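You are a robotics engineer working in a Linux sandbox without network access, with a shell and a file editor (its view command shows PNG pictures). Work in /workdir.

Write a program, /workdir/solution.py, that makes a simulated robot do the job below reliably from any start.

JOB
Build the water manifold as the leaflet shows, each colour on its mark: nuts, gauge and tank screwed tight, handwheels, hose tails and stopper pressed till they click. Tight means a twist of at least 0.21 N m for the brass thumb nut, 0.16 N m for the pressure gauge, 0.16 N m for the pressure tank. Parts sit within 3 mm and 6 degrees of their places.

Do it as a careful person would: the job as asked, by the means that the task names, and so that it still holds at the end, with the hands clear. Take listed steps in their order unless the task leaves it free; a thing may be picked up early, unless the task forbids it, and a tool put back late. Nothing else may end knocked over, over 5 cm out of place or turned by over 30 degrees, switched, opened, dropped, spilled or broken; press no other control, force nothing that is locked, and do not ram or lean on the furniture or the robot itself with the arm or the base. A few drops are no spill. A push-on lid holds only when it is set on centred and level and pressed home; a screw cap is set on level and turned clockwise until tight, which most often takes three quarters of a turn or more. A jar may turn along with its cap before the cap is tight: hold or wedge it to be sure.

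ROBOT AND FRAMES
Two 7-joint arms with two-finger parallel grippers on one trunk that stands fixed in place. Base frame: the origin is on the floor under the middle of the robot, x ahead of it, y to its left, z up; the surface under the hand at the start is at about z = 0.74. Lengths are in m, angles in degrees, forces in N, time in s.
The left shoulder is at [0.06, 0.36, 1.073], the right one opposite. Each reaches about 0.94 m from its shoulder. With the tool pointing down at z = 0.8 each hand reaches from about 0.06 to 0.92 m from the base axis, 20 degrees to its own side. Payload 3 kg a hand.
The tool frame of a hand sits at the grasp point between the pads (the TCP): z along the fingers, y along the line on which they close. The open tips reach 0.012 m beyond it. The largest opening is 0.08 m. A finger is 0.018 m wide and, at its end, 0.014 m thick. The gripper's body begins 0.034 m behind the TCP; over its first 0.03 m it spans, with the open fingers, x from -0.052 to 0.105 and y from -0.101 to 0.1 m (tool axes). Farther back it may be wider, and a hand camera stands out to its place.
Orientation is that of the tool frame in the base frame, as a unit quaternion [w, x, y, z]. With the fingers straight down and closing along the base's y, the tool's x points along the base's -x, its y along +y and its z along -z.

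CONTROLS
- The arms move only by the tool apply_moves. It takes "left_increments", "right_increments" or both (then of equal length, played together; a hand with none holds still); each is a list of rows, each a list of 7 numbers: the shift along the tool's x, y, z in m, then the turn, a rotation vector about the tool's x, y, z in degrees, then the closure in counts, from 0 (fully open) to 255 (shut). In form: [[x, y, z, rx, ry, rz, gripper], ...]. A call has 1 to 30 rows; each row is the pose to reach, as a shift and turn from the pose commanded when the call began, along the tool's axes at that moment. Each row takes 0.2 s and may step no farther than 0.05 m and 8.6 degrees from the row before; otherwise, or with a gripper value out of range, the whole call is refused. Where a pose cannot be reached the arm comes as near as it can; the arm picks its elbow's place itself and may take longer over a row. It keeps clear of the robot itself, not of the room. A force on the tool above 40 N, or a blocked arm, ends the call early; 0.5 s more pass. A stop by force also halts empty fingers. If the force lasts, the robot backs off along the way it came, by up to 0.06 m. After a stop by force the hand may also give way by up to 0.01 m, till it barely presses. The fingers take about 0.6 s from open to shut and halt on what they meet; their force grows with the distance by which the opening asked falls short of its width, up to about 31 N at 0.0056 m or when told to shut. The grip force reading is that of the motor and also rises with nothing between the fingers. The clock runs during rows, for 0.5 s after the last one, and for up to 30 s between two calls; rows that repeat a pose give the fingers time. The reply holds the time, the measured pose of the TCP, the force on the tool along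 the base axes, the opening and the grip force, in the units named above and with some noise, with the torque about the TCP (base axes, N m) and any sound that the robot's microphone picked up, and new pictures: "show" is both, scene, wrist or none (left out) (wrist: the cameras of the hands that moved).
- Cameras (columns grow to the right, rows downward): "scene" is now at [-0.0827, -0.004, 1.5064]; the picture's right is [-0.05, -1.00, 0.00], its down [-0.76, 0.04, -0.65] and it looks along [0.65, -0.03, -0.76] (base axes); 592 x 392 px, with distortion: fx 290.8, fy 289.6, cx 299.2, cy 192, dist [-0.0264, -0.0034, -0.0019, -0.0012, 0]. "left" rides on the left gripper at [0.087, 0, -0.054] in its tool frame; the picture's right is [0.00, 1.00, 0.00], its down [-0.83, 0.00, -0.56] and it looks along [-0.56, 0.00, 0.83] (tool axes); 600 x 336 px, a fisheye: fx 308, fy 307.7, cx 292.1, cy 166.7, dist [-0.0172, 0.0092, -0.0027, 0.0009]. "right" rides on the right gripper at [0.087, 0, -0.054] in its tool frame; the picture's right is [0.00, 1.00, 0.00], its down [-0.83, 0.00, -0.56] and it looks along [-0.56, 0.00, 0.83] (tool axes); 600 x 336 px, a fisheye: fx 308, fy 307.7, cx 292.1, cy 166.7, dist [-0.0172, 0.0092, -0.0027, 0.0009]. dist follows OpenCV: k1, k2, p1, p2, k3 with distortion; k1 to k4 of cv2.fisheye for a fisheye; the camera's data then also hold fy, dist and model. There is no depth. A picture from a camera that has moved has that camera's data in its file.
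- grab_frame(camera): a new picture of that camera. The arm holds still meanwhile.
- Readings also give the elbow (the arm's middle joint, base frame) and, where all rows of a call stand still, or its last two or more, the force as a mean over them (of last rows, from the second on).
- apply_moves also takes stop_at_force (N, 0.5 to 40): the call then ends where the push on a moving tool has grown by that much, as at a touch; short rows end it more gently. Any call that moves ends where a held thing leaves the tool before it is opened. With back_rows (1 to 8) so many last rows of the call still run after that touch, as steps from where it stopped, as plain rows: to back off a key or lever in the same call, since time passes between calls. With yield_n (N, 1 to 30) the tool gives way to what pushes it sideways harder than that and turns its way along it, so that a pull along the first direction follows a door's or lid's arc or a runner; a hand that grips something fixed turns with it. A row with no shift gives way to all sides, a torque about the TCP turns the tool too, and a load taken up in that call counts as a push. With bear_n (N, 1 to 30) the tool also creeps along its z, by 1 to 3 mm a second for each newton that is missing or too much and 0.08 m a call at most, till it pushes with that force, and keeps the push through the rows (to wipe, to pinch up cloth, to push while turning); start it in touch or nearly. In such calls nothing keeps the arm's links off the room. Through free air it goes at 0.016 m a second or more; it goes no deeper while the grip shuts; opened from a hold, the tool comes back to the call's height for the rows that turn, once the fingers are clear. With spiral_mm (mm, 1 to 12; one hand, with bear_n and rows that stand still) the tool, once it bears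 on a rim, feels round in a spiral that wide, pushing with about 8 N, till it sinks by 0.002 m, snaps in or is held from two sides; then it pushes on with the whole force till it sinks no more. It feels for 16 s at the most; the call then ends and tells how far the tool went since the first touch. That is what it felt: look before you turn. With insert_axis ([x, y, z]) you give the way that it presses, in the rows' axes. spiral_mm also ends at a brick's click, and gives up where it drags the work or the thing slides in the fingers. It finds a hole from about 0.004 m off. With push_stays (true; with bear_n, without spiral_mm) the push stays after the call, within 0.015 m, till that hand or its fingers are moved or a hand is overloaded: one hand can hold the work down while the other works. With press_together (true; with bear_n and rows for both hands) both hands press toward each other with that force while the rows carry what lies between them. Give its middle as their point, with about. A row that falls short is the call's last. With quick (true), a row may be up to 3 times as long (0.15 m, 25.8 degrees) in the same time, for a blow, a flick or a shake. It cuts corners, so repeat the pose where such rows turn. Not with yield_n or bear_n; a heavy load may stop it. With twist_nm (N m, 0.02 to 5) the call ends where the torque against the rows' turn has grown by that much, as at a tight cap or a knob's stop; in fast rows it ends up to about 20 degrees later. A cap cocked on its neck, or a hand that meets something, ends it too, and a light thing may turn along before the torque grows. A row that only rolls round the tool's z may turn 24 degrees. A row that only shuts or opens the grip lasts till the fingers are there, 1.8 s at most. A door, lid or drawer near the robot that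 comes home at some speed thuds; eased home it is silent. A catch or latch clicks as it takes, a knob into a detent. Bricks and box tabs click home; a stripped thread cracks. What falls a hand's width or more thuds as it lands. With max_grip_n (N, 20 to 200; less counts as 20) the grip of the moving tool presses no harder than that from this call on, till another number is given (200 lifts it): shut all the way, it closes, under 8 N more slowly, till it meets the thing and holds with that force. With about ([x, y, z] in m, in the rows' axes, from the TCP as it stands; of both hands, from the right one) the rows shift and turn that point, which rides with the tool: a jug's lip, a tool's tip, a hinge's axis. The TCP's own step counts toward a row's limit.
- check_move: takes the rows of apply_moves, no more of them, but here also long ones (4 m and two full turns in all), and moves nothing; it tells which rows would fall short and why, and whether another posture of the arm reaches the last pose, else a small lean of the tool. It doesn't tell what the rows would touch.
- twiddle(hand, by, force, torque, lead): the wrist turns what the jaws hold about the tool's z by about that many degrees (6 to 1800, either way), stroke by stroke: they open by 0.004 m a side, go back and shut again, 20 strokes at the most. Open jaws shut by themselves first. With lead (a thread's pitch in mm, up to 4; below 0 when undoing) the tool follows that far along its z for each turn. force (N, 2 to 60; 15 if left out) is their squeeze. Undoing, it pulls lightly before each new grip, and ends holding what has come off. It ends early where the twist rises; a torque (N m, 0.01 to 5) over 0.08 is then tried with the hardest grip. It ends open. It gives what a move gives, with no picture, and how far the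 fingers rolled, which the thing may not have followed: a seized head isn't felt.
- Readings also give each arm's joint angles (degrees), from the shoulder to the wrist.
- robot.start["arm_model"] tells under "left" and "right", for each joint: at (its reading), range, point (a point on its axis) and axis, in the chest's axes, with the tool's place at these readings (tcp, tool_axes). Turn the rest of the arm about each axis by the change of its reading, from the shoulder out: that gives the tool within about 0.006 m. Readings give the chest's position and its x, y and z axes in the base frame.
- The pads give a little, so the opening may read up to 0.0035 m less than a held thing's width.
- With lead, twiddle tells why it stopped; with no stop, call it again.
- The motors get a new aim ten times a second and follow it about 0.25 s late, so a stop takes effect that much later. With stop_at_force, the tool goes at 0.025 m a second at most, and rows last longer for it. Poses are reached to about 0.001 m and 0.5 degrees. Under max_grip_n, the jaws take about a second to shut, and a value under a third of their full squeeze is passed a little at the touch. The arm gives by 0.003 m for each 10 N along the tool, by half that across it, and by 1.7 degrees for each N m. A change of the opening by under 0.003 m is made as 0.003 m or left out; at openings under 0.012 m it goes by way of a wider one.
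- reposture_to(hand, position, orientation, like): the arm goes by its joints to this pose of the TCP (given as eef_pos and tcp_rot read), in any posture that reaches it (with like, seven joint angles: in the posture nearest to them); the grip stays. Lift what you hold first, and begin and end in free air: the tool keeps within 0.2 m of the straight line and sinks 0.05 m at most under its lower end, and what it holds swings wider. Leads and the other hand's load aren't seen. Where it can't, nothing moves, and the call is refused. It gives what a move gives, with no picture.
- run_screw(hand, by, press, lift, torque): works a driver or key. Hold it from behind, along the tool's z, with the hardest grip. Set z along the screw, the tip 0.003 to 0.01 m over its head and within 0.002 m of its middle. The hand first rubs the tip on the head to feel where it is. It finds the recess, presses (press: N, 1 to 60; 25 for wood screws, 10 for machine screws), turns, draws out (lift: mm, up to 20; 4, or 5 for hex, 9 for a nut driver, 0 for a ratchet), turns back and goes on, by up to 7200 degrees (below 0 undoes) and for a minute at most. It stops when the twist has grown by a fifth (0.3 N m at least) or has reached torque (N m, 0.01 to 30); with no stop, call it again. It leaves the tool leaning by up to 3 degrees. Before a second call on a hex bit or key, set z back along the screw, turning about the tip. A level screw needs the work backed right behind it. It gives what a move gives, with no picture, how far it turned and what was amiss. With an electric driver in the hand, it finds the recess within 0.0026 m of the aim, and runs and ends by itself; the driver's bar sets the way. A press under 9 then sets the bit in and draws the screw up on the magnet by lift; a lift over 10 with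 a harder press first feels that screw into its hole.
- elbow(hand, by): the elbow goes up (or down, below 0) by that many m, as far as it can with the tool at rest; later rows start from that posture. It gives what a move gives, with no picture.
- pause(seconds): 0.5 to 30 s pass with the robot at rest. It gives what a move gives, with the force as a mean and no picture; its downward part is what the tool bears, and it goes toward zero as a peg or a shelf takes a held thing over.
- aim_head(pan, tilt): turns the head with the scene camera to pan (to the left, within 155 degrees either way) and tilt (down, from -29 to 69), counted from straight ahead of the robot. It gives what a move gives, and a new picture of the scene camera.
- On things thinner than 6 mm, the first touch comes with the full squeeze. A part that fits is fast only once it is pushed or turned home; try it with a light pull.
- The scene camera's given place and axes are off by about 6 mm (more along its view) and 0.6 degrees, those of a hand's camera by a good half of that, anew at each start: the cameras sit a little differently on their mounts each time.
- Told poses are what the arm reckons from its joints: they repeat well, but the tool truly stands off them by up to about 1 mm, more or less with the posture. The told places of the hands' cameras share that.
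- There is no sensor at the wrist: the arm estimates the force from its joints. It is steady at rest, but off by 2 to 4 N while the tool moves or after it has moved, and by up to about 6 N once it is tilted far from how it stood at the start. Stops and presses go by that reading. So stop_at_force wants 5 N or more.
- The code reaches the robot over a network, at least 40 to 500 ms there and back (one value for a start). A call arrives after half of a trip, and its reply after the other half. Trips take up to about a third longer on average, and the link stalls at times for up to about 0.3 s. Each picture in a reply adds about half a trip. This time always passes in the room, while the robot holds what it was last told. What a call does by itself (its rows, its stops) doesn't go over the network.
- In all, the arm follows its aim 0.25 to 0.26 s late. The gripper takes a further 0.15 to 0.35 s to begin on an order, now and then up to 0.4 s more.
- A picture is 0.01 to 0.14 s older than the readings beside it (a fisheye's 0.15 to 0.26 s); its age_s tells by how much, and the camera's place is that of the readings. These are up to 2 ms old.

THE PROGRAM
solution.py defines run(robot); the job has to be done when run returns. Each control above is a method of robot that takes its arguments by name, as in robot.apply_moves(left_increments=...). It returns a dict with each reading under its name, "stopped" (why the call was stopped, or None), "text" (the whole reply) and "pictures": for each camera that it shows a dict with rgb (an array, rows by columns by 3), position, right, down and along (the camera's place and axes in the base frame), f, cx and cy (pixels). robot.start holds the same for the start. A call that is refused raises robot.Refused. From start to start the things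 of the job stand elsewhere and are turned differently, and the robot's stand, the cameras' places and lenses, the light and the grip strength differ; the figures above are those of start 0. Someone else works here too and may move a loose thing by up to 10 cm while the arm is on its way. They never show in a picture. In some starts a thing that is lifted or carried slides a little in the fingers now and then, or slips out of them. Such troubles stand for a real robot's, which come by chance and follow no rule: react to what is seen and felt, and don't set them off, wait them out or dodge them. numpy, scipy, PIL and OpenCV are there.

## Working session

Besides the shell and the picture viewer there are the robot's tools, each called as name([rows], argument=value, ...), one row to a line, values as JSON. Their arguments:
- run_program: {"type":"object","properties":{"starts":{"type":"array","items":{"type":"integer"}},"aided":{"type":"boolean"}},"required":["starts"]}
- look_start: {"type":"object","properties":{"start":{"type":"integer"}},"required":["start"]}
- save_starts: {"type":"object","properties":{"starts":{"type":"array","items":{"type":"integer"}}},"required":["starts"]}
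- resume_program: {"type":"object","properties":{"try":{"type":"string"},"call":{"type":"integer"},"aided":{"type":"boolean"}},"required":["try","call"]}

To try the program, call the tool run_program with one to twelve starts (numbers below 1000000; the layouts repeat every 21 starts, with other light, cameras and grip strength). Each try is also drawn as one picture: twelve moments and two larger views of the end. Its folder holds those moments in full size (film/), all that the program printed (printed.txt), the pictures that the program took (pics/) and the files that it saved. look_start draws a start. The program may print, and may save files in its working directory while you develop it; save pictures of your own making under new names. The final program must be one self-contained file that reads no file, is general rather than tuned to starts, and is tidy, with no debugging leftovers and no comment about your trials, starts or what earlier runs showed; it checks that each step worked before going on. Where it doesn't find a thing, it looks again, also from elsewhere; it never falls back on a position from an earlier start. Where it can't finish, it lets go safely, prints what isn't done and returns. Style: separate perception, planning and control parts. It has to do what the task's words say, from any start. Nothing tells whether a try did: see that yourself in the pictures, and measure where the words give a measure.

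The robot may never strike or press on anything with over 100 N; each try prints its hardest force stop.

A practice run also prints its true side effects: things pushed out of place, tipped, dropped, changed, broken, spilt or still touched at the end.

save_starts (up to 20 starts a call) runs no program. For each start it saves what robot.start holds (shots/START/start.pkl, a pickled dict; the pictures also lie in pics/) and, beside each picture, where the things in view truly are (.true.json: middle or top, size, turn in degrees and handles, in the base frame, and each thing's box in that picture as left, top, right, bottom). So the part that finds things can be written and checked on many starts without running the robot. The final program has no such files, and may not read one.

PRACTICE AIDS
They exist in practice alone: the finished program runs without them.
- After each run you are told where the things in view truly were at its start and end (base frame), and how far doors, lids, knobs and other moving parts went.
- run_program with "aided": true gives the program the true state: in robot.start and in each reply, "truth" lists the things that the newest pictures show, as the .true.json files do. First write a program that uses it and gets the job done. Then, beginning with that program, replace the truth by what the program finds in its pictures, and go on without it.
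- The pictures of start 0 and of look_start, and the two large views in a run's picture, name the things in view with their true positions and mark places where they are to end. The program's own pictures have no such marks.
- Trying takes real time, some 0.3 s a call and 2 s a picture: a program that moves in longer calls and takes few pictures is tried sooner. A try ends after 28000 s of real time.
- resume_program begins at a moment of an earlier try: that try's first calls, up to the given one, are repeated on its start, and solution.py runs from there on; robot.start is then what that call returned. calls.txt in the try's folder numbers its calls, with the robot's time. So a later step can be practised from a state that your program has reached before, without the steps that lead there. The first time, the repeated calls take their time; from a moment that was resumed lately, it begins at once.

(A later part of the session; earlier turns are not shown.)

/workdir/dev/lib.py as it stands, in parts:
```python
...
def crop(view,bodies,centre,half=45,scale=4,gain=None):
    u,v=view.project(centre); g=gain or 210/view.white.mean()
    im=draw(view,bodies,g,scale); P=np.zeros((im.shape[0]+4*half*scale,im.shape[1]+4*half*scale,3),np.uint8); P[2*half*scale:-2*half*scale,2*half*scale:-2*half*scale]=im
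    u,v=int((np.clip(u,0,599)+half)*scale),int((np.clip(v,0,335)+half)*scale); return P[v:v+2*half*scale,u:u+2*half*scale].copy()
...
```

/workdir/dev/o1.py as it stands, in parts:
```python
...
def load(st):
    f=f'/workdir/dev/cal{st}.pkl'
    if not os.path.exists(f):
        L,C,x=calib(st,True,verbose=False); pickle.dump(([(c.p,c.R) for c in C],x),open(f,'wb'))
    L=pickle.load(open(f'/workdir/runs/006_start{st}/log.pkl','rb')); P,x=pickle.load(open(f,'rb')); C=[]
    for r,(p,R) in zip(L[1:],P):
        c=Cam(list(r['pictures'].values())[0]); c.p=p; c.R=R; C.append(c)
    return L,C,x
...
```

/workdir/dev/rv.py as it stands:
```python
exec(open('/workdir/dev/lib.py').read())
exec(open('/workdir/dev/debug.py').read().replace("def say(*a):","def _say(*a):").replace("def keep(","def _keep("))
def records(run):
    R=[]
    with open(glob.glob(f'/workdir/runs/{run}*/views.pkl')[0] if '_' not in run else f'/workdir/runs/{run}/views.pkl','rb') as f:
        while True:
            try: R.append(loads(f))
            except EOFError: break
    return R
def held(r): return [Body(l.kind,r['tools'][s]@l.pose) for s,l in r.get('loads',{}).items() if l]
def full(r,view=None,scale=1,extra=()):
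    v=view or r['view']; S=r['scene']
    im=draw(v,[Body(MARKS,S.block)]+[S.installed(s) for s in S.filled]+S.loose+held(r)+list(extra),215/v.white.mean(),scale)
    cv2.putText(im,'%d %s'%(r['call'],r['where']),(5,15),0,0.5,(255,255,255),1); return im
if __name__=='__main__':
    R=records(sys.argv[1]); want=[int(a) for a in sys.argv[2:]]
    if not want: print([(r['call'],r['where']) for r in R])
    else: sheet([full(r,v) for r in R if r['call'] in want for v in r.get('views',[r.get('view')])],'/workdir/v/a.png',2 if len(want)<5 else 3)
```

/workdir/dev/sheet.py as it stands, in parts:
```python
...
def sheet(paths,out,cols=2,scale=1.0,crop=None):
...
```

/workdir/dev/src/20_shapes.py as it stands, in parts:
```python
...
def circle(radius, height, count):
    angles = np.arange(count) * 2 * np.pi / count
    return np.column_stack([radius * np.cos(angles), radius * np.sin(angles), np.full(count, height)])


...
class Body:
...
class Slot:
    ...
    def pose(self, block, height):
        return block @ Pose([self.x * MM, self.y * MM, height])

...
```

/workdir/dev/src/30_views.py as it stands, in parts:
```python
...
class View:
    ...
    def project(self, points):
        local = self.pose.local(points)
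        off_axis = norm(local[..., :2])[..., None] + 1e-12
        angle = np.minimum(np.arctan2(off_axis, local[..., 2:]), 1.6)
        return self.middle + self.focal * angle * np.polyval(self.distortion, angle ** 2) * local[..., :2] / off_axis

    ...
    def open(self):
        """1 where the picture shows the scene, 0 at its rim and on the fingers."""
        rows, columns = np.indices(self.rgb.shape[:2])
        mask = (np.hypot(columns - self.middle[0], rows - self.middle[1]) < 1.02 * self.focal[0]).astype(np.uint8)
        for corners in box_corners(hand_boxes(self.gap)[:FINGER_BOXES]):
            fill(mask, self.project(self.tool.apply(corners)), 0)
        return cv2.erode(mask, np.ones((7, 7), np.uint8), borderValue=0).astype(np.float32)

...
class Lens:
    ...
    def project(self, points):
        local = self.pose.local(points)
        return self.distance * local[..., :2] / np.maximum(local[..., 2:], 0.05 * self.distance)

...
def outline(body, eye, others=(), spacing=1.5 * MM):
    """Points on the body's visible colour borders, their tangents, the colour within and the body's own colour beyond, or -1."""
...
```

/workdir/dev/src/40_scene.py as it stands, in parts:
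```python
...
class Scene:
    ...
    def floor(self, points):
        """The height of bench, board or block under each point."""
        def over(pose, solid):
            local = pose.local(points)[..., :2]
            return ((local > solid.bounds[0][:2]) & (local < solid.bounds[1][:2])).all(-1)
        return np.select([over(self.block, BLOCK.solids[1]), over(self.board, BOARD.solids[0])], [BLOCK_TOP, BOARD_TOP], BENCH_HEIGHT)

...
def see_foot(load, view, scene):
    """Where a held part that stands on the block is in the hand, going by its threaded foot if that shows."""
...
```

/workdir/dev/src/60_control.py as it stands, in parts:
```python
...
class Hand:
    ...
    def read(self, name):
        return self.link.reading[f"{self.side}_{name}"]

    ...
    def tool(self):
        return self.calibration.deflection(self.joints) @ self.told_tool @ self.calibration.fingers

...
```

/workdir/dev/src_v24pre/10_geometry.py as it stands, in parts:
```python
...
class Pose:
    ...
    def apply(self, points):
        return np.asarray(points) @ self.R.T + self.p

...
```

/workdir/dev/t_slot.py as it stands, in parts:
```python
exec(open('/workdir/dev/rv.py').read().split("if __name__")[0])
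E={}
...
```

```bash
cd /workdir; export OMP_NUM_THREADS=1; for d in runs/025_*; do echo "== $d"; grep -E "SETBACK|foot:|excess|spiral|pull rise|rose to" $d/log.txt | sed 's/stopped in row.*since the first/../; s/twiddle.*the twist/twist/' | cut -c1-190; done;  cat > /tmp/t.py <<'EOF'
exec(open('/workdir/dev/rv.py').read().split("if __name__")[0])
ims=[]
for run in sorted(glob.glob('/workdir/runs/025_start*')):
    name=os.path.basename(run)
    for r in records(name):
        if r['where']!='line_up/stand_beside': continue
        v=r['view']; load=r['loads'][v.side]; S=r['scene']; S.hands=[]
        l2=see_foot(load,v,S); b=Body(load.kind,v.tool@l2.pose); sc=6
        im=crop(v,[],b.pose.apply([0,0,0.004]),half=25,scale=4)
        u0,v0=np.floor(v.project(b.pose.apply([0,0,0.004]))*4)/4-25
        for u,w in (v.project(outline(b,v.pose.p)[0])-[u0,v0]+0.5)*4: cv2.circle(im,(int(u),int(w)),1,(0,255,0),-1)
        cv2.putText(im,'%s %d'%(name[2:].replace('start',''),r['call']),(3,14),0,0.45,(255,255,255),1)
        ims.append(im)
sheet(ims,'/workdir/v/a.png',6)
EOF
python3 /tmp/t.py
```

```text
== runs/025_start25
  58   111 touch excess 1.2
  59   112 foot: body ag 0.69 [ 0.23 -0.05 46.76] [-0.02 -0.   -1.  ] was [ 0.54  0.05 46.9 ] foot 9 of 10 [-0.36  0.04 46.76]
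  64   125 pull rise 0.0 sank 1.2
  89   192    > twist at the wrist rose to the torque asked for ['fingers rolled: 42.0', 'strokes: 2']
 128   278 touch excess -1.0
 129   279 foot: body ag 0.57 [ 0.24 -0.57 85.27] [ 0.03  0.01 -1.  ] was [ 0.19 -0.47 85.16] foot 9 of 10 [ 0.31 -0.73 85.27]
 134   291 pull rise 0.0 sank 0.2
 153   351    > twist at the wrist rose to the torque asked for ['fingers rolled: 135.0', 'strokes: 3']
== runs/025_start44
  57   111 touch excess 0.0
  58   113 foot: body ag 0.82 [ 0.68 -0.48 46.4 ] [ 0.   -0.01 -1.  ] was [ 0.66 -0.58 46.4 ] foot 10 of 10 [ 0.37 -0.57 46.4 ]
  63   125 pull rise 0.0 sank 0.9
  82   183    > twist at the wrist rose to the torque asked for ['fingers rolled: 63.0', 'strokes: 3']
 107   241 touch excess -0.9
 108   242 foot: body ag 0.61 [ 1.63  0.18 83.88] [-0.01 -0.   -1.  ] was [ 1.9   0.25 83.81] foot 5 of 7 [ 1.52  0.46 83.88]
 113   254 pull rise 0.5 sank 0.4
 135   316    > twist at the wrist rose to the torque asked for ['fingers rolled: 41.0', 'strokes: 2']
== runs/025_start49
  58   106 touch excess 1.0
  59   108 foot: body ag 0.64 [-1.   -0.23 46.92] [-0.01 -0.   -1.  ] was [-0.54 -0.41 47.07] foot 8 of 11 [-1.25 -0.24 46.92]
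  64   119 pull rise 0.0 sank 1.5
  85   180    > twist at the wrist rose to the torque asked for ['fingers rolled: 42.0', 'strokes: 2']
 114   245 touch excess -0.6
 115   246 foot: body ag 0.51 [ 0.71  1.04 87.66] [ 0.01  0.   -1.  ] was [ 0.15  1.25 87.61] foot 9 of 9 [ 0.75  0.93 87.66]
 119   257 pull rise 0.0 sank 1.1
 136   310    > twist at the wrist rose to the torque asked for ['fingers rolled: 64.0', 'strokes: 3']
== runs/025_start57
  58   117 touch excess 0.8
  59   118 foot: body ag 0.71 [ 0.4   1.58 46.78] [-0.02  0.01 -1.  ] was [ 0.63  1.5  46.89] foot 10 of 10 [-0.29  1.68 46.78]
  64   130 pull rise 0.0 sank 0.8
  88   198    > twist at the wrist rose to the torque asked for ['fingers rolled: 41.0', 'strokes: 2']
 130   298 touch excess -1.6
 131   300 foot: body ag 0.72 [ 0.5   0.2  82.83] [ 0.02 -0.   -1.  ] was [ 0.04 -0.17 82.8 ] foot 9 of 9 [ 0.33  0.19 82.83]
 136   316 pull rise -0.0 sank 0.8
 153   373    > twist at the wrist rose to the torque asked for ['fingers rolled: 41.0', 'strokes: 2']
== runs/025_start73
  57   104 touch excess 1.2
  58   105 foot: body ag 0.65 [-0.08  0.99 47.98] [-0.02 -0.01 -1.  ] was [ 0.46  1.02 48.15] foot 10 of 10 [-0.61  1.17 47.98]
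  64   118 pull rise 0.0 sank 0.6
  81   174    > twist at the wrist rose to the torque asked for ['fingers rolled: 64.0', 'strokes: 3']
 109   229 touch excess -0.8
 110   230 foot: body ag 0.82 [-0.61 -0.68 84.13] [ 0.01  0.01 -1.  ] was [-0.38 -0.26 84.08] foot 8 of 9 [-0.87 -0.93 84.13]
 114   241 pull rise 0.0 sank 0.5
 132   296    > twist at the wrist rose to the torque asked for ['fingers rolled: 42.0', 'strokes: 2']
== runs/025_start79
 103   203 touch excess 0.2
 104   205 foot: body ag 0.84 [ 0.76  0.17 46.63] [-0.01  0.02 -1.  ] was [ 0.65  0.11 46.79] foot 9 of 11 [ 0.33  0.21 46.63]
 108   216 pull rise -0.0 sank 0.9
 127   272    > twist at the wrist rose to the torque asked for ['fingers rolled: 64.0', 'strokes: 3']
 154   330 touch excess 3.7
 155   331 foot: body ag 0.56 [ 4.36  0.64 88.85] [-0.03  0.   -1.  ] was [-0.19 -0.01 88.84] foot 9 of 9 [ 4.38  0.34 88.85]
 159   344 pull rise -0.0 sank 0.5
 179   406    > twist at the wrist rose to the torque asked for ['fingers rolled: 41.0', 'strokes: 2']
```

View /workdir/v/a.png

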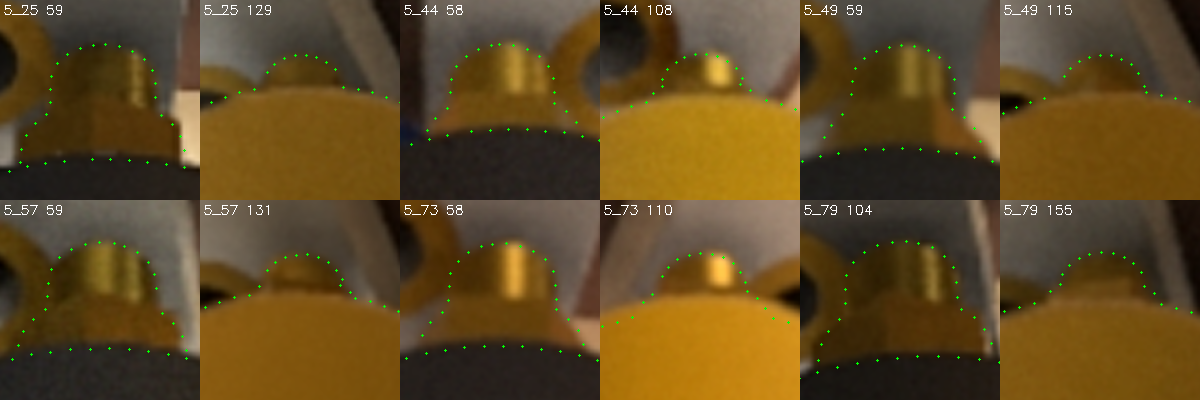

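```bash
cd /workdir; cp -r dev/src dev/src_v26; wc -l dev/src/*; cat dev/build.py
```

```text
    18 dev/src/00_head.py
   168 dev/src/10_geometry.py
   246 dev/src/20_shapes.py
   392 dev/src/30_views.py
   361 dev/src/40_scene.py
   536 dev/src/50_planning.py
   628 dev/src/60_control.py
  2349 total
"""build.py dev [resume=path] [stop=name] [extra=file] | release"""
import sys,glob,re
opts=dict(a.split('=') for a in sys.argv[2:])
src=''.join(open(f).read() for f in sorted(glob.glob('/workdir/dev/src/*.py')))
if sys.argv[1]=='release':
    src='\n'.join(l for l in src.split('\n') if not l.endswith('#DBG'))
else:
    src+=open('/workdir/dev/debug.py').read()+'RESUME, STOP_AT, MAXSET = %r, %r, %s\n'%(opts.get('resume'),opts.get('stop'),opts.get('maxset',99))
    if 'resume' in opts: src=src.replace('    assembler = Assembler(robot)\n','    assembler = None\n')
    if 'extra' in opts: src+=open(opts['extra']).read()
compile(src,'solution.py','exec'); open(opts.get('out','/workdir/solution.py'),'w').write(src); print(len(src.split('\n')),'lines')
```

```bash
cd /workdir; cat dev/src/00_head.py dev/src/10_geometry.py dev/src/20_shapes.py
```

```text
"""Builds the water manifold with two arms and their wrist cameras.

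The file has five parts: geometry, the shapes of the kit, perception, planning and control.
Lengths are in metres and angles in degrees unless a name says otherwise.
"""
import itertools
from dataclasses import dataclass, replace
from functools import cache, cached_property

import cv2
import numpy as np
from scipy.linalg import block_diag
from scipy.spatial.distance import cdist
from scipy.spatial.transform import Rotation
from scipy.special import expit

MM = 0.001
SIDES = ("left", "right")


# ======================================================================================
# Geometry
# ======================================================================================

AHEAD, LEFT, UP = np.eye(3)


def norm(vectors):
    return np.linalg.norm(vectors, axis=-1)


def unit(vectors):
    vectors = np.asarray(vectors, float)
    return vectors / (norm(vectors)[..., None] + 1e-12)


def wrap(degrees):
    return (degrees + 180) % 360 - 180


def angle_between(a, b):
    return np.degrees(np.arccos(np.clip(np.dot(unit(a), unit(b)), -1, 1)))


def heading(vector):
    return np.degrees(np.arctan2(vector[..., 1], vector[..., 0]))


def spun(rotation_vector):
    return Rotation.from_rotvec(rotation_vector).as_matrix()


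def turn(axis, degrees):
    return spun(unit(axis) * np.radians(degrees))


def swing(a, b):
    """The shortest rotation that takes direction a to direction b."""
    axis = np.cross(a, b)
    if norm(axis) < 1e-9:
        axis = np.cross(a, LEFT if abs(a[1]) < 0.9 else AHEAD)
    return turn(axis, angle_between(a, b))


def axes_from(z, y):
    """Axes with the given z, and a y as near to the given one as can be."""
    z = unit(z)
    x = unit(np.cross(y, z))
    return np.column_stack([x, np.cross(z, x), z])


def tool_axes(spin=0.0, pointing=-UP):
    """Axes of a tool that points down, is spun about the vertical and then swung to `pointing`."""
    return swing(-UP, pointing) @ turn(UP, spin) @ np.diag([-1.0, 1, -1])


def spin_of(axes):
    return heading(-swing(axes[:, 2], -UP) @ axes[:, 0])


class Pose:
    """A position p and axes R (as columns)."""

    def __init__(self, p=(0, 0, 0), R=np.eye(3)):
        self.p, self.R = np.array(p, float), np.array(R, float)
        self.x, self.y, self.z = self.R.T

    def __matmul__(self, other):
        return Pose(self.p + self.R @ other.p, self.R @ other.R)

    def inverse(self):
        return Pose(-self.p @ self.R, self.R.T)

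    def apply(self, points):
        return np.asarray(points) @ self.R.T + self.p

    def local(self, points):
        return (np.asarray(points) - self.p) @ self.R

    def shifted(self, vector):
        return Pose(self.p + vector, self.R)

    def turned(self, rotation, about=None):
        about = self.p if about is None else about
        return Pose(about + rotation @ (self.p - about), rotation @ self.R)

    def backed(self, distance):
        return self.shifted(-distance * self.z)

    def is_near(self, other, distance, degrees):
        return norm(self.p - other.p) < distance and np.trace(self.R.T @ other.R) > 1 + 2 * np.cos(np.radians(degrees))


def flat_pose(position, yaw):
    return Pose(position, turn(UP, yaw))


class Chain:
    """Kinematics of one arm, from the model that the robot gives."""

    MARGINS = np.radians([(5, -5), (5, -5), (5, -5), (23, 5), (12, -12), (6, -6), (16, -16)])

    def __init__(self, model, chest):
        self.rest = np.radians(model["at"])
        self.range = np.radians(model["range"])
        self.limits = self.range + self.MARGINS
        self.points = chest.apply(model["point"])
        self.axes = unit(np.array(model["axis"]) @ chest.R.T)
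        self.tool = chest @ Pose(model["tcp"], np.transpose(model["tool_axes"]))
        self.shoulder = self.points[0]

    def forward(self, joints):
        """Tool position, tool axes, joint axes and joint points for rows of joint angles (rad)."""
        R, t = np.tile(np.eye(3), (len(joints), 1, 1)), np.zeros((len(joints), 3))
        axes, points = [], []
        for axis, point, change in zip(self.axes, self.points, (joints - self.rest).T):
            axes.append(R @ axis)
            points.append(R @ point + t)
            Q = spun(axes[-1] * change[:, None])
            R, t = Q @ R, np.einsum("nij,nj->ni", Q, t - points[-1]) + points[-1]
        return R @ self.tool.p + t, R @ self.tool.R, np.stack(axes, 1), np.stack(points, 1)

    def solve(self, poses):
        """Elbow-up joint angles for each pose, and whether they lie safely within the limits."""
        goal_p, goal_R = np.array([pose.p for pose in poses]), np.array([pose.R for pose in poses])
        joints, free = np.tile(self.rest, (len(poses), 1)), [0, 1, 3, 4, 5]
        joints[:, 2] = 0
        joints[:, 0] = self.axes[0, 2] * np.radians(heading(goal_p - 0.2 * goal_R[..., 2] - self.shoulder))
        for _ in range(14):
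            p, R, axes, points = self.forward(joints)
            miss = np.hstack([goal_p - p, 0.2 * (goal_R[..., 2] - R[..., 2])])
            J = np.concatenate([np.cross(axes, p[:, None] - points), 0.2 * np.cross(axes, R[:, None, :, 2])], 2)[:, free]
            step = np.linalg.solve(J @ J.transpose(0, 2, 1) + 2e-4 * np.eye(5), J @ miss[..., None])[..., 0]
            joints[:, free] += step / np.maximum(1, 2 * np.abs(step).max(1, keepdims=True))
        roll = np.arctan2((np.cross(R[..., 0], goal_R[..., 0]) * axes[:, 6]).sum(1), (R[..., 0] * goal_R[..., 0]).sum(1))
        middle = self.limits[6].mean()
        joints[:, 6] = middle + np.radians(wrap(np.degrees(joints[:, 6] + roll - middle)))
        inside = (joints > self.limits[:, 0]) & (joints < self.limits[:, 1])
        return joints, inside.all(1) & (norm(miss) < 3 * MM)

    def track(self, joints, poses):
        """The joint angles along the poses as the arm takes them, which is with the least motion of its joints."""
        path = []
        for pose in poses:
            for _ in range(3):
                p, R, axes, points = (value[0] for value in self.forward(joints[None]))
                J = np.hstack([np.cross(axes, p - points), axes]).T
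                miss = np.r_[pose.p - p, Rotation.from_matrix(pose.R @ R.T).as_rotvec()]
                joints = joints + J.T @ np.linalg.solve(J @ J.T + 1e-5 * np.eye(6), miss)
            path.append(joints)

    def spin_change(self, joints, start, goal):
        """The tool's spin from its present pose to a goal, the way round that the wrist's range allows."""
        senses = np.array([self.axes[0, 2], -np.sign(self.axes[6] @ self.tool.z)])
        rough = np.degrees(senses @ (self.solve([goal])[0][0] - joints)[[0, 6]] + self.axes[0, 2] * -joints[2])
        return rough + wrap(spin_of(goal.R) - spin_of(start.R) - rough)

    def roll_range(self, joints):
        """How far the wrist can still roll the tool about its z: backwards (negative) and forwards."""
        return np.sort(np.degrees(self.limits[6] - joints[6]) * np.sign(self.axes[6] @ self.tool.z))

    def deflection(self, joints, offsets):
        """How far small offsets of the joints carry the tool from its told pose."""
        _, _, axes, points = self.forward(joints[None])
        return Pose(offsets @ np.cross(points[0], axes[0]), spun(offsets @ axes[0]))


# ======================================================================================
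# Shapes of the kit, the bench and the hand (tables in mm)
# ======================================================================================

RED, BLUE, BRASS, BLACK, PALE, GREY, WOOD, BENCH, HOLE = range(9)


@dataclass
class Solid:
    """A convex piece of one colour: the points that span it, and points all over its surface."""
    colour: int
    corners: np.ndarray
    skin: np.ndarray

    @cached_property
    def bounds(self):
        return self.corners.min(0), self.corners.max(0)


def circle(radius, height, count):
    angles = np.arange(count) * 2 * np.pi / count
    return np.column_stack([radius * np.cos(angles), radius * np.sin(angles), np.full(count, height)])


def lathe(colour, *profile, at=(0, 0)):
    """A turned piece from (height, radius) pairs."""
    edge = np.array([(profile[0][0], 0), *profile, (profile[-1][0], 0)], float)
    stations = np.vstack([np.linspace(a, b, int(norm(b - a) / 4) + 1, endpoint=False) for a, b in zip(edge, edge[1:])])
    skin = np.vstack([circle(radius, height, int(1.6 * radius) + 1) for height, radius in stations])
    corners = np.vstack([circle(radius, height, 32) for height, radius in profile])
    return Solid(colour, (corners + [*at, 0]) * MM, (skin + [*at, 0]) * MM)


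def cuboid(colour, *spans, spacing=5):
    grid = np.array(list(itertools.product(*(np.linspace(a, b, int((b - a) / spacing) + 2) for a, b in spans))))
    outside = ((grid == grid.min(0)) | (grid == grid.max(0))).any(1)
    return Solid(colour, np.array(list(itertools.product(*spans))) * MM, grid[outside] * MM)


@dataclass(eq=False)
class Kind:
    """One sort of part. Its z runs along its axis, from the foot that goes on or into the block."""
    name: str
    solids: list
    count: int = 1
    rests: tuple = (0,)        # the tilts at which it rests on a level top
    leans: tuple = ()          # tilts at which it may lean on something
    grips: tuple = ()          # (height of the TCP, width, angles between the hand and the axis)
    flat_ends: bool = False    # whether the fingers can take it by its ends
    touch: float = 0.0         # height of its foot over the block where it can first meet something
    lodged: float = 0.0        # height of its foot from which on it stays by itself
    entered: float = 0.0       # height of its foot once it is on or in, before it is pressed or screwed
    seated: float = 0.0        # height of its foot in the end
    clicks: bool = False
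    turns: float = 0.0
    torque: float = 0.0

    @cached_property
    def skin(self):
        return np.vstack([solid.skin for solid in self.solids])

    @cached_property
    def length(self):
        return self.skin[:, 2].max()

    @cached_property
    def middle(self):
        return (self.skin.min(0) + self.skin.max(0)) / 2

    @cached_property
    def radius(self):
        return norm(self.skin - self.middle).max()

    @cached_property
    def colours(self):
        return sorted({solid.colour for solid in self.solids})

    @property
    def is_tippy(self):
        """Whether it has to be screwed in some way before it stands firm."""
        return self.turns > 0 and self.entered < 0

    @property
    def pitch(self):
        return (self.entered - self.seated) / self.turns

    @cached_property
    def installed(self):
        """What shows of it above the block."""
        solids = [solid for solid in self.solids if solid.bounds[1][2] > 1 * MM - self.seated]
        return replace(self, solids=solids)


@dataclass(eq=False)
class Body:
    kind: Kind
    pose: Pose
    views: tuple = ()          # the views that show it in this pose
    doubtful: bool = False     # whether they could as well show something else

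    @property
    def centre(self):
        return self.pose.apply(self.kind.middle)

    @property
    def tilt(self):
        return angle_between(self.pose.z, UP)

    @cached_property
    def skin(self):
        return self.pose.apply(self.kind.skin)


ALONG, ACROSS, REVERSED = (0, 25, 45), (90, 70, 110, 130), (180, 155)


def cartridge(name, colour):
    return Kind(f"{name} cartridge", [
        lathe(BRASS, (0, 10.5), (0.8, 11.3), (24, 11.3)), lathe(colour, (24, 14.9), (31.5, 14.9)),
        lathe(BRASS, (31.5, 5.7), (51, 5.7)), lathe(BRASS, (51, 4), (60.5, 4))],
        count=2, rests=(0, 81), leans=(60, 100), grips=((45, 11.4, ALONG), (12, 22.6, ACROSS)), flat_ends=True,
        lodged=-10 * MM, entered=-24 * MM, seated=-24 * MM)


def hose_tail(name, colour, count):
    return Kind(f"{name} hose tail", [
        lathe(colour, (0, 4.5), (1.5, 5.8), (24.3, 5.8)), lathe(colour, (24.3, 10.2), (37.8, 10.2)),
        lathe(colour, (37.8, 4.7), (62, 4.7)), *(lathe(colour, (foot, 5.9), (foot + 7, 4.8)) for foot in (41, 48, 55))],
        count=count, rests=(0, 90, 180), leans=(70, 110), flat_ends=True,
        grips=((55, 11.5, ALONG), (12, 11.6, ACROSS + REVERSED), (24, 20.4, ACROSS), (29, 20.4, ACROSS), (34, 20.4, ACROSS)),
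        lodged=-8 * MM, entered=-22.7 * MM, seated=-24 * MM, clicks=True)


def handwheel(name, colour):
    return Kind(f"{name} handwheel", [
        lathe(colour, (0, 15), (3, 16.4), (12, 16.4), (14.5, 14.9)), lathe(PALE, (14.5, 6.55), (15, 6.55))],
        count=2, rests=(0, 180), leans=(35, 90, 145), grips=((13, 33.4, ALONG), (7, 33.4, (135,)), (1.5, 33.4, REVERSED)),
        touch=37 * MM, lodged=33.2 * MM, entered=29.3 * MM, seated=28 * MM, clicks=True)


THREAD = lathe(BRASS, (0, 4.7), (1, 5.7), (12, 5.7))
CARTRIDGES = {RED: cartridge("red", RED), BLUE: cartridge("blue", BLUE)}
HANDWHEELS = {RED: handwheel("red", RED), BLUE: handwheel("blue", BLUE)}
STOPPER = Kind("blanking stopper", [lathe(BLACK, (0, 4.3), (2, 5.8), (24.3, 5.8)), lathe(BLACK, (24.3, 10.3), (37.7, 10.3))],
               rests=(0, 79, 180), leans=(100,), flat_ends=True,
               grips=((38, 20.6, ALONG), (11, 11.6, ACROSS + REVERSED), (31, 20.6, ACROSS)),
               lodged=-8 * MM, entered=-22.7 * MM, seated=-24 * MM, clicks=True)
TAILS = {RED: hose_tail("red", RED, 1), BLUE: hose_tail("blue", BLUE, 2), BLACK: STOPPER}
NUT = Kind("thumb nut", [lathe(BLACK, (0, 3), (0.1, 3)), lathe(BRASS, (0.1, 7), (6.2, 7)),
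                         lathe(BRASS, (6.2, 14.85), (15.3, 14.85)), lathe(BLACK, (15.3, 3), (15.4, 3))],
           count=2, rests=(0, 180), leans=(35, 90, 145), grips=((15, 28.6, ALONG), (9, 28.6, (135,)), (2, 28.6, REVERSED)),
           touch=30 * MM, lodged=24 * MM, entered=19.3 * MM, seated=13 * MM, turns=6.0, torque=0.21)
GAUGE = Kind("pressure gauge", [THREAD, lathe(BRASS, (12, 8.4), (31.4, 8.4)), lathe(BLACK, (31.4, 20.6), (49.5, 20.6)),
                                lathe(PALE, (49.5, 19.2), (50, 19.2))],
             rests=(0, 65, 90, 180), flat_ends=True,
             grips=((47, 41.2, ALONG), (19, 16.8, ACROSS), (15, 16.8, ACROSS + REVERSED)),
             lodged=-3.8 * MM, entered=-7.5 * MM, seated=-12 * MM, turns=3.0, torque=0.16)
TANK = Kind("pressure tank", [
    THREAD, lathe(BRASS, (12, 9), (32, 9)), lathe(BLACK, (103.4, 3.8), (111.6, 3.8)),
    lathe(BRASS, (32, 11), (36, 19), (40, 23.6), (44, 24.9), (89, 24.9), (93, 23.5), (97, 19), (101, 11), (103.4, 4))],
    rests=(0, 90), leans=(75,), grips=((85, 50.2, ALONG), (55, 50.2, ACROSS)),
    lodged=-3.8 * MM, entered=-7.5 * MM, seated=-12 * MM, turns=3.0, torque=0.16)
FOOT = Kind("threaded foot", [THREAD])
ROUND_PARTS = [*CARTRIDGES.values(), *TAILS.values(), *HANDWHEELS.values(), NUT, GAUGE, TANK]

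PORT_XS, END_X, VALVE_ROW, TAIL_ROW = (-78, -26, 26, 78), 134, -30, 30
VALVE_MARKS, TAIL_MARKS = (BLUE, BLUE, RED, RED), (BLUE, BLUE, RED, BLACK)
PLATE = Kind("keeper plate", [cuboid(GREY, (-149, 149), (-16, 16), (0, 5)),
                              *(lathe(HOLE, (5, 8), (5.1, 8), at=(x, 0)) for x in PORT_XS),
                              *(lathe(HOLE, (5, 4), (5.1, 4), at=(x, 0)) for x in (-END_X, END_X))],
             touch=37 * MM, lodged=12 * MM, entered=8 * MM, seated=8 * MM)


def mark(colour, radius, x, y):
    return lathe(colour, (0, radius), (0.1, radius), at=(x, y))


# The block's origin lies on its top, amid the coloured marks.
MARKS = Kind("marks", [*(mark(colour, 17.5, x, VALVE_ROW) for x, colour in zip(PORT_XS, VALVE_MARKS)),
                       *(mark(colour, 13, x, TAIL_ROW) for x, colour in zip(PORT_XS, TAIL_MARKS)),
                       *(mark(BRASS, 10.4, x, TAIL_ROW) for x in (-END_X, END_X))])
BLOCK = Kind("block", [
    cuboid(WOOD, (-173, 173), (-72, 68), (-50, -38)), cuboid(PALE, (-158, 158), (-60, 56), (-38, 0)),
    cuboid(BLUE, (-184, -158), (-7, 7), (-27, -13)), cuboid(RED, (158, 184), (-7, 7), (-27, -13)), *MARKS.solids,
    *(lathe(BRASS, (0, 7), (8, 7), at=(x, VALVE_ROW)) for x in (-END_X, END_X)),
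    *(lathe(GREY, (8, 3), (30, 3), at=(x, VALVE_ROW)) for x in (-END_X, END_X))])
BLOCK_HEIGHT, BOARD_HEIGHT, BENCH_HEIGHT = 50 * MM, 9 * MM, 0.74

# The board's origin lies amid its top; it carries ring holders and two cradles for the plate.
BOARD = Kind("board", [cuboid(WOOD, (-420, 420), (-165, 165), (-0.1, 0), spacing=1000)])
BOARD_RIM = Kind("rim", [*(cuboid(WOOD, (-420, 420), (y, y), (-9, 0)) for y in (-165, 165)),
                         *(cuboid(WOOD, (x, x), (-165, 165), (-9, 0)) for x in (-420, 420))])
HOLDERS = Kind("holders", [
    *(lathe(WOOD, (0, radius), (height, radius), at=(side * x, y)) for side in (-1, 1) for x, y, radius, height in (
        (250, -125, 12, 12), (325, -125, 12, 12), (250, 20, 17.5, 8), (325, 20, 17.5, 8), (270, 115, 18, 12))),
    *(cuboid(WOOD, (x - 5, x + 5), (-137, -93), (0, 10)) for x in (-104, 104))])

# The leaflet's origin lies amid its lower edge, with y up the sheet.
LEAFLET = Kind("leaflet", [cuboid(GREY, (-210, 210), (0, 300), (-1, 0))])
LEAFLET_SLOPE = 62


@dataclass(eq=False)
class Slot:
    """The place of a part on the block."""
    kind: Kind
    x: float
    y: float

    def pose(self, block, height):
        return block @ Pose([self.x * MM, self.y * MM, height])

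    def __str__(self):
        return f"{self.kind.name} at {self.x:+} mm along the block"


# The parts in the order that the leaflet gives.
SLOTS = [*(Slot(CARTRIDGES[colour], x, VALVE_ROW) for x, colour in zip(PORT_XS, VALVE_MARKS)),
         Slot(PLATE, 0, VALVE_ROW), Slot(NUT, -END_X, VALVE_ROW), Slot(NUT, END_X, VALVE_ROW),
         *(Slot(TAILS[colour], x, TAIL_ROW) for x, colour in zip(PORT_XS, TAIL_MARKS)),
         *(Slot(HANDWHEELS[colour], x, VALVE_ROW) for x, colour in zip(PORT_XS, VALVE_MARKS)),
         Slot(GAUGE, -END_X, TAIL_ROW), Slot(TANK, END_X, TAIL_ROW)]


def hand_boxes(gap):
    """The hand as boxes in the tool frame: the fingers, then palm, housing, camera, stalk and wrist."""
    h = gap / 2 / MM
    finger = [((-9, 9), (h, h + 14), (-34, 12)), ((-10, 10), (h, h + 19), (-34, -6)), ((-11, 11), (h, h + 26), (-34, -16))]
    mirrored = [(x, (-y[1], -y[0]), z) for x, y, z in finger]
    body = [((-18, 18), (-101, 101), (-60, -34)), ((-23, 23), (-102, 102), (-100, -60)), ((-27, 27), (-70, 70), (-100, -40)),
            ((-53, -25), (-20, 20), (-82, -38)), ((70, 118), (-20, 20), (-85, -41)), ((25, 75), (-12, 12), (-100, -60)),
            ((-60, 60), (-60, 60), (-290, -100))]
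    return np.array(finger + mirrored + body) * MM


FINGER_BOXES, FINGER_REACH, WIDEST_OPENING = 6, 12 * MM, 80 * MM

# The edges of a pad that the hand's camera sees, as pairs of ends; y counts from the pad's face.
PAD_EDGES = np.array([((8.13, 4, 10.14), (8.13, 8.5, 10.14)), ((8.13, 10.07, 7.1), (8.13, 10.07, -2.7)),
                      ((5.1, 8.37, -5.75), (-5.1, 8.37, -5.75)), ((-8.13, 8.5, -5.75), (-8.13, 4, -5.75))]) * MM


def box_corners(boxes):
    return boxes[:, [0, 1, 2], np.array(list(itertools.product((0, 1), repeat=3)))]
```

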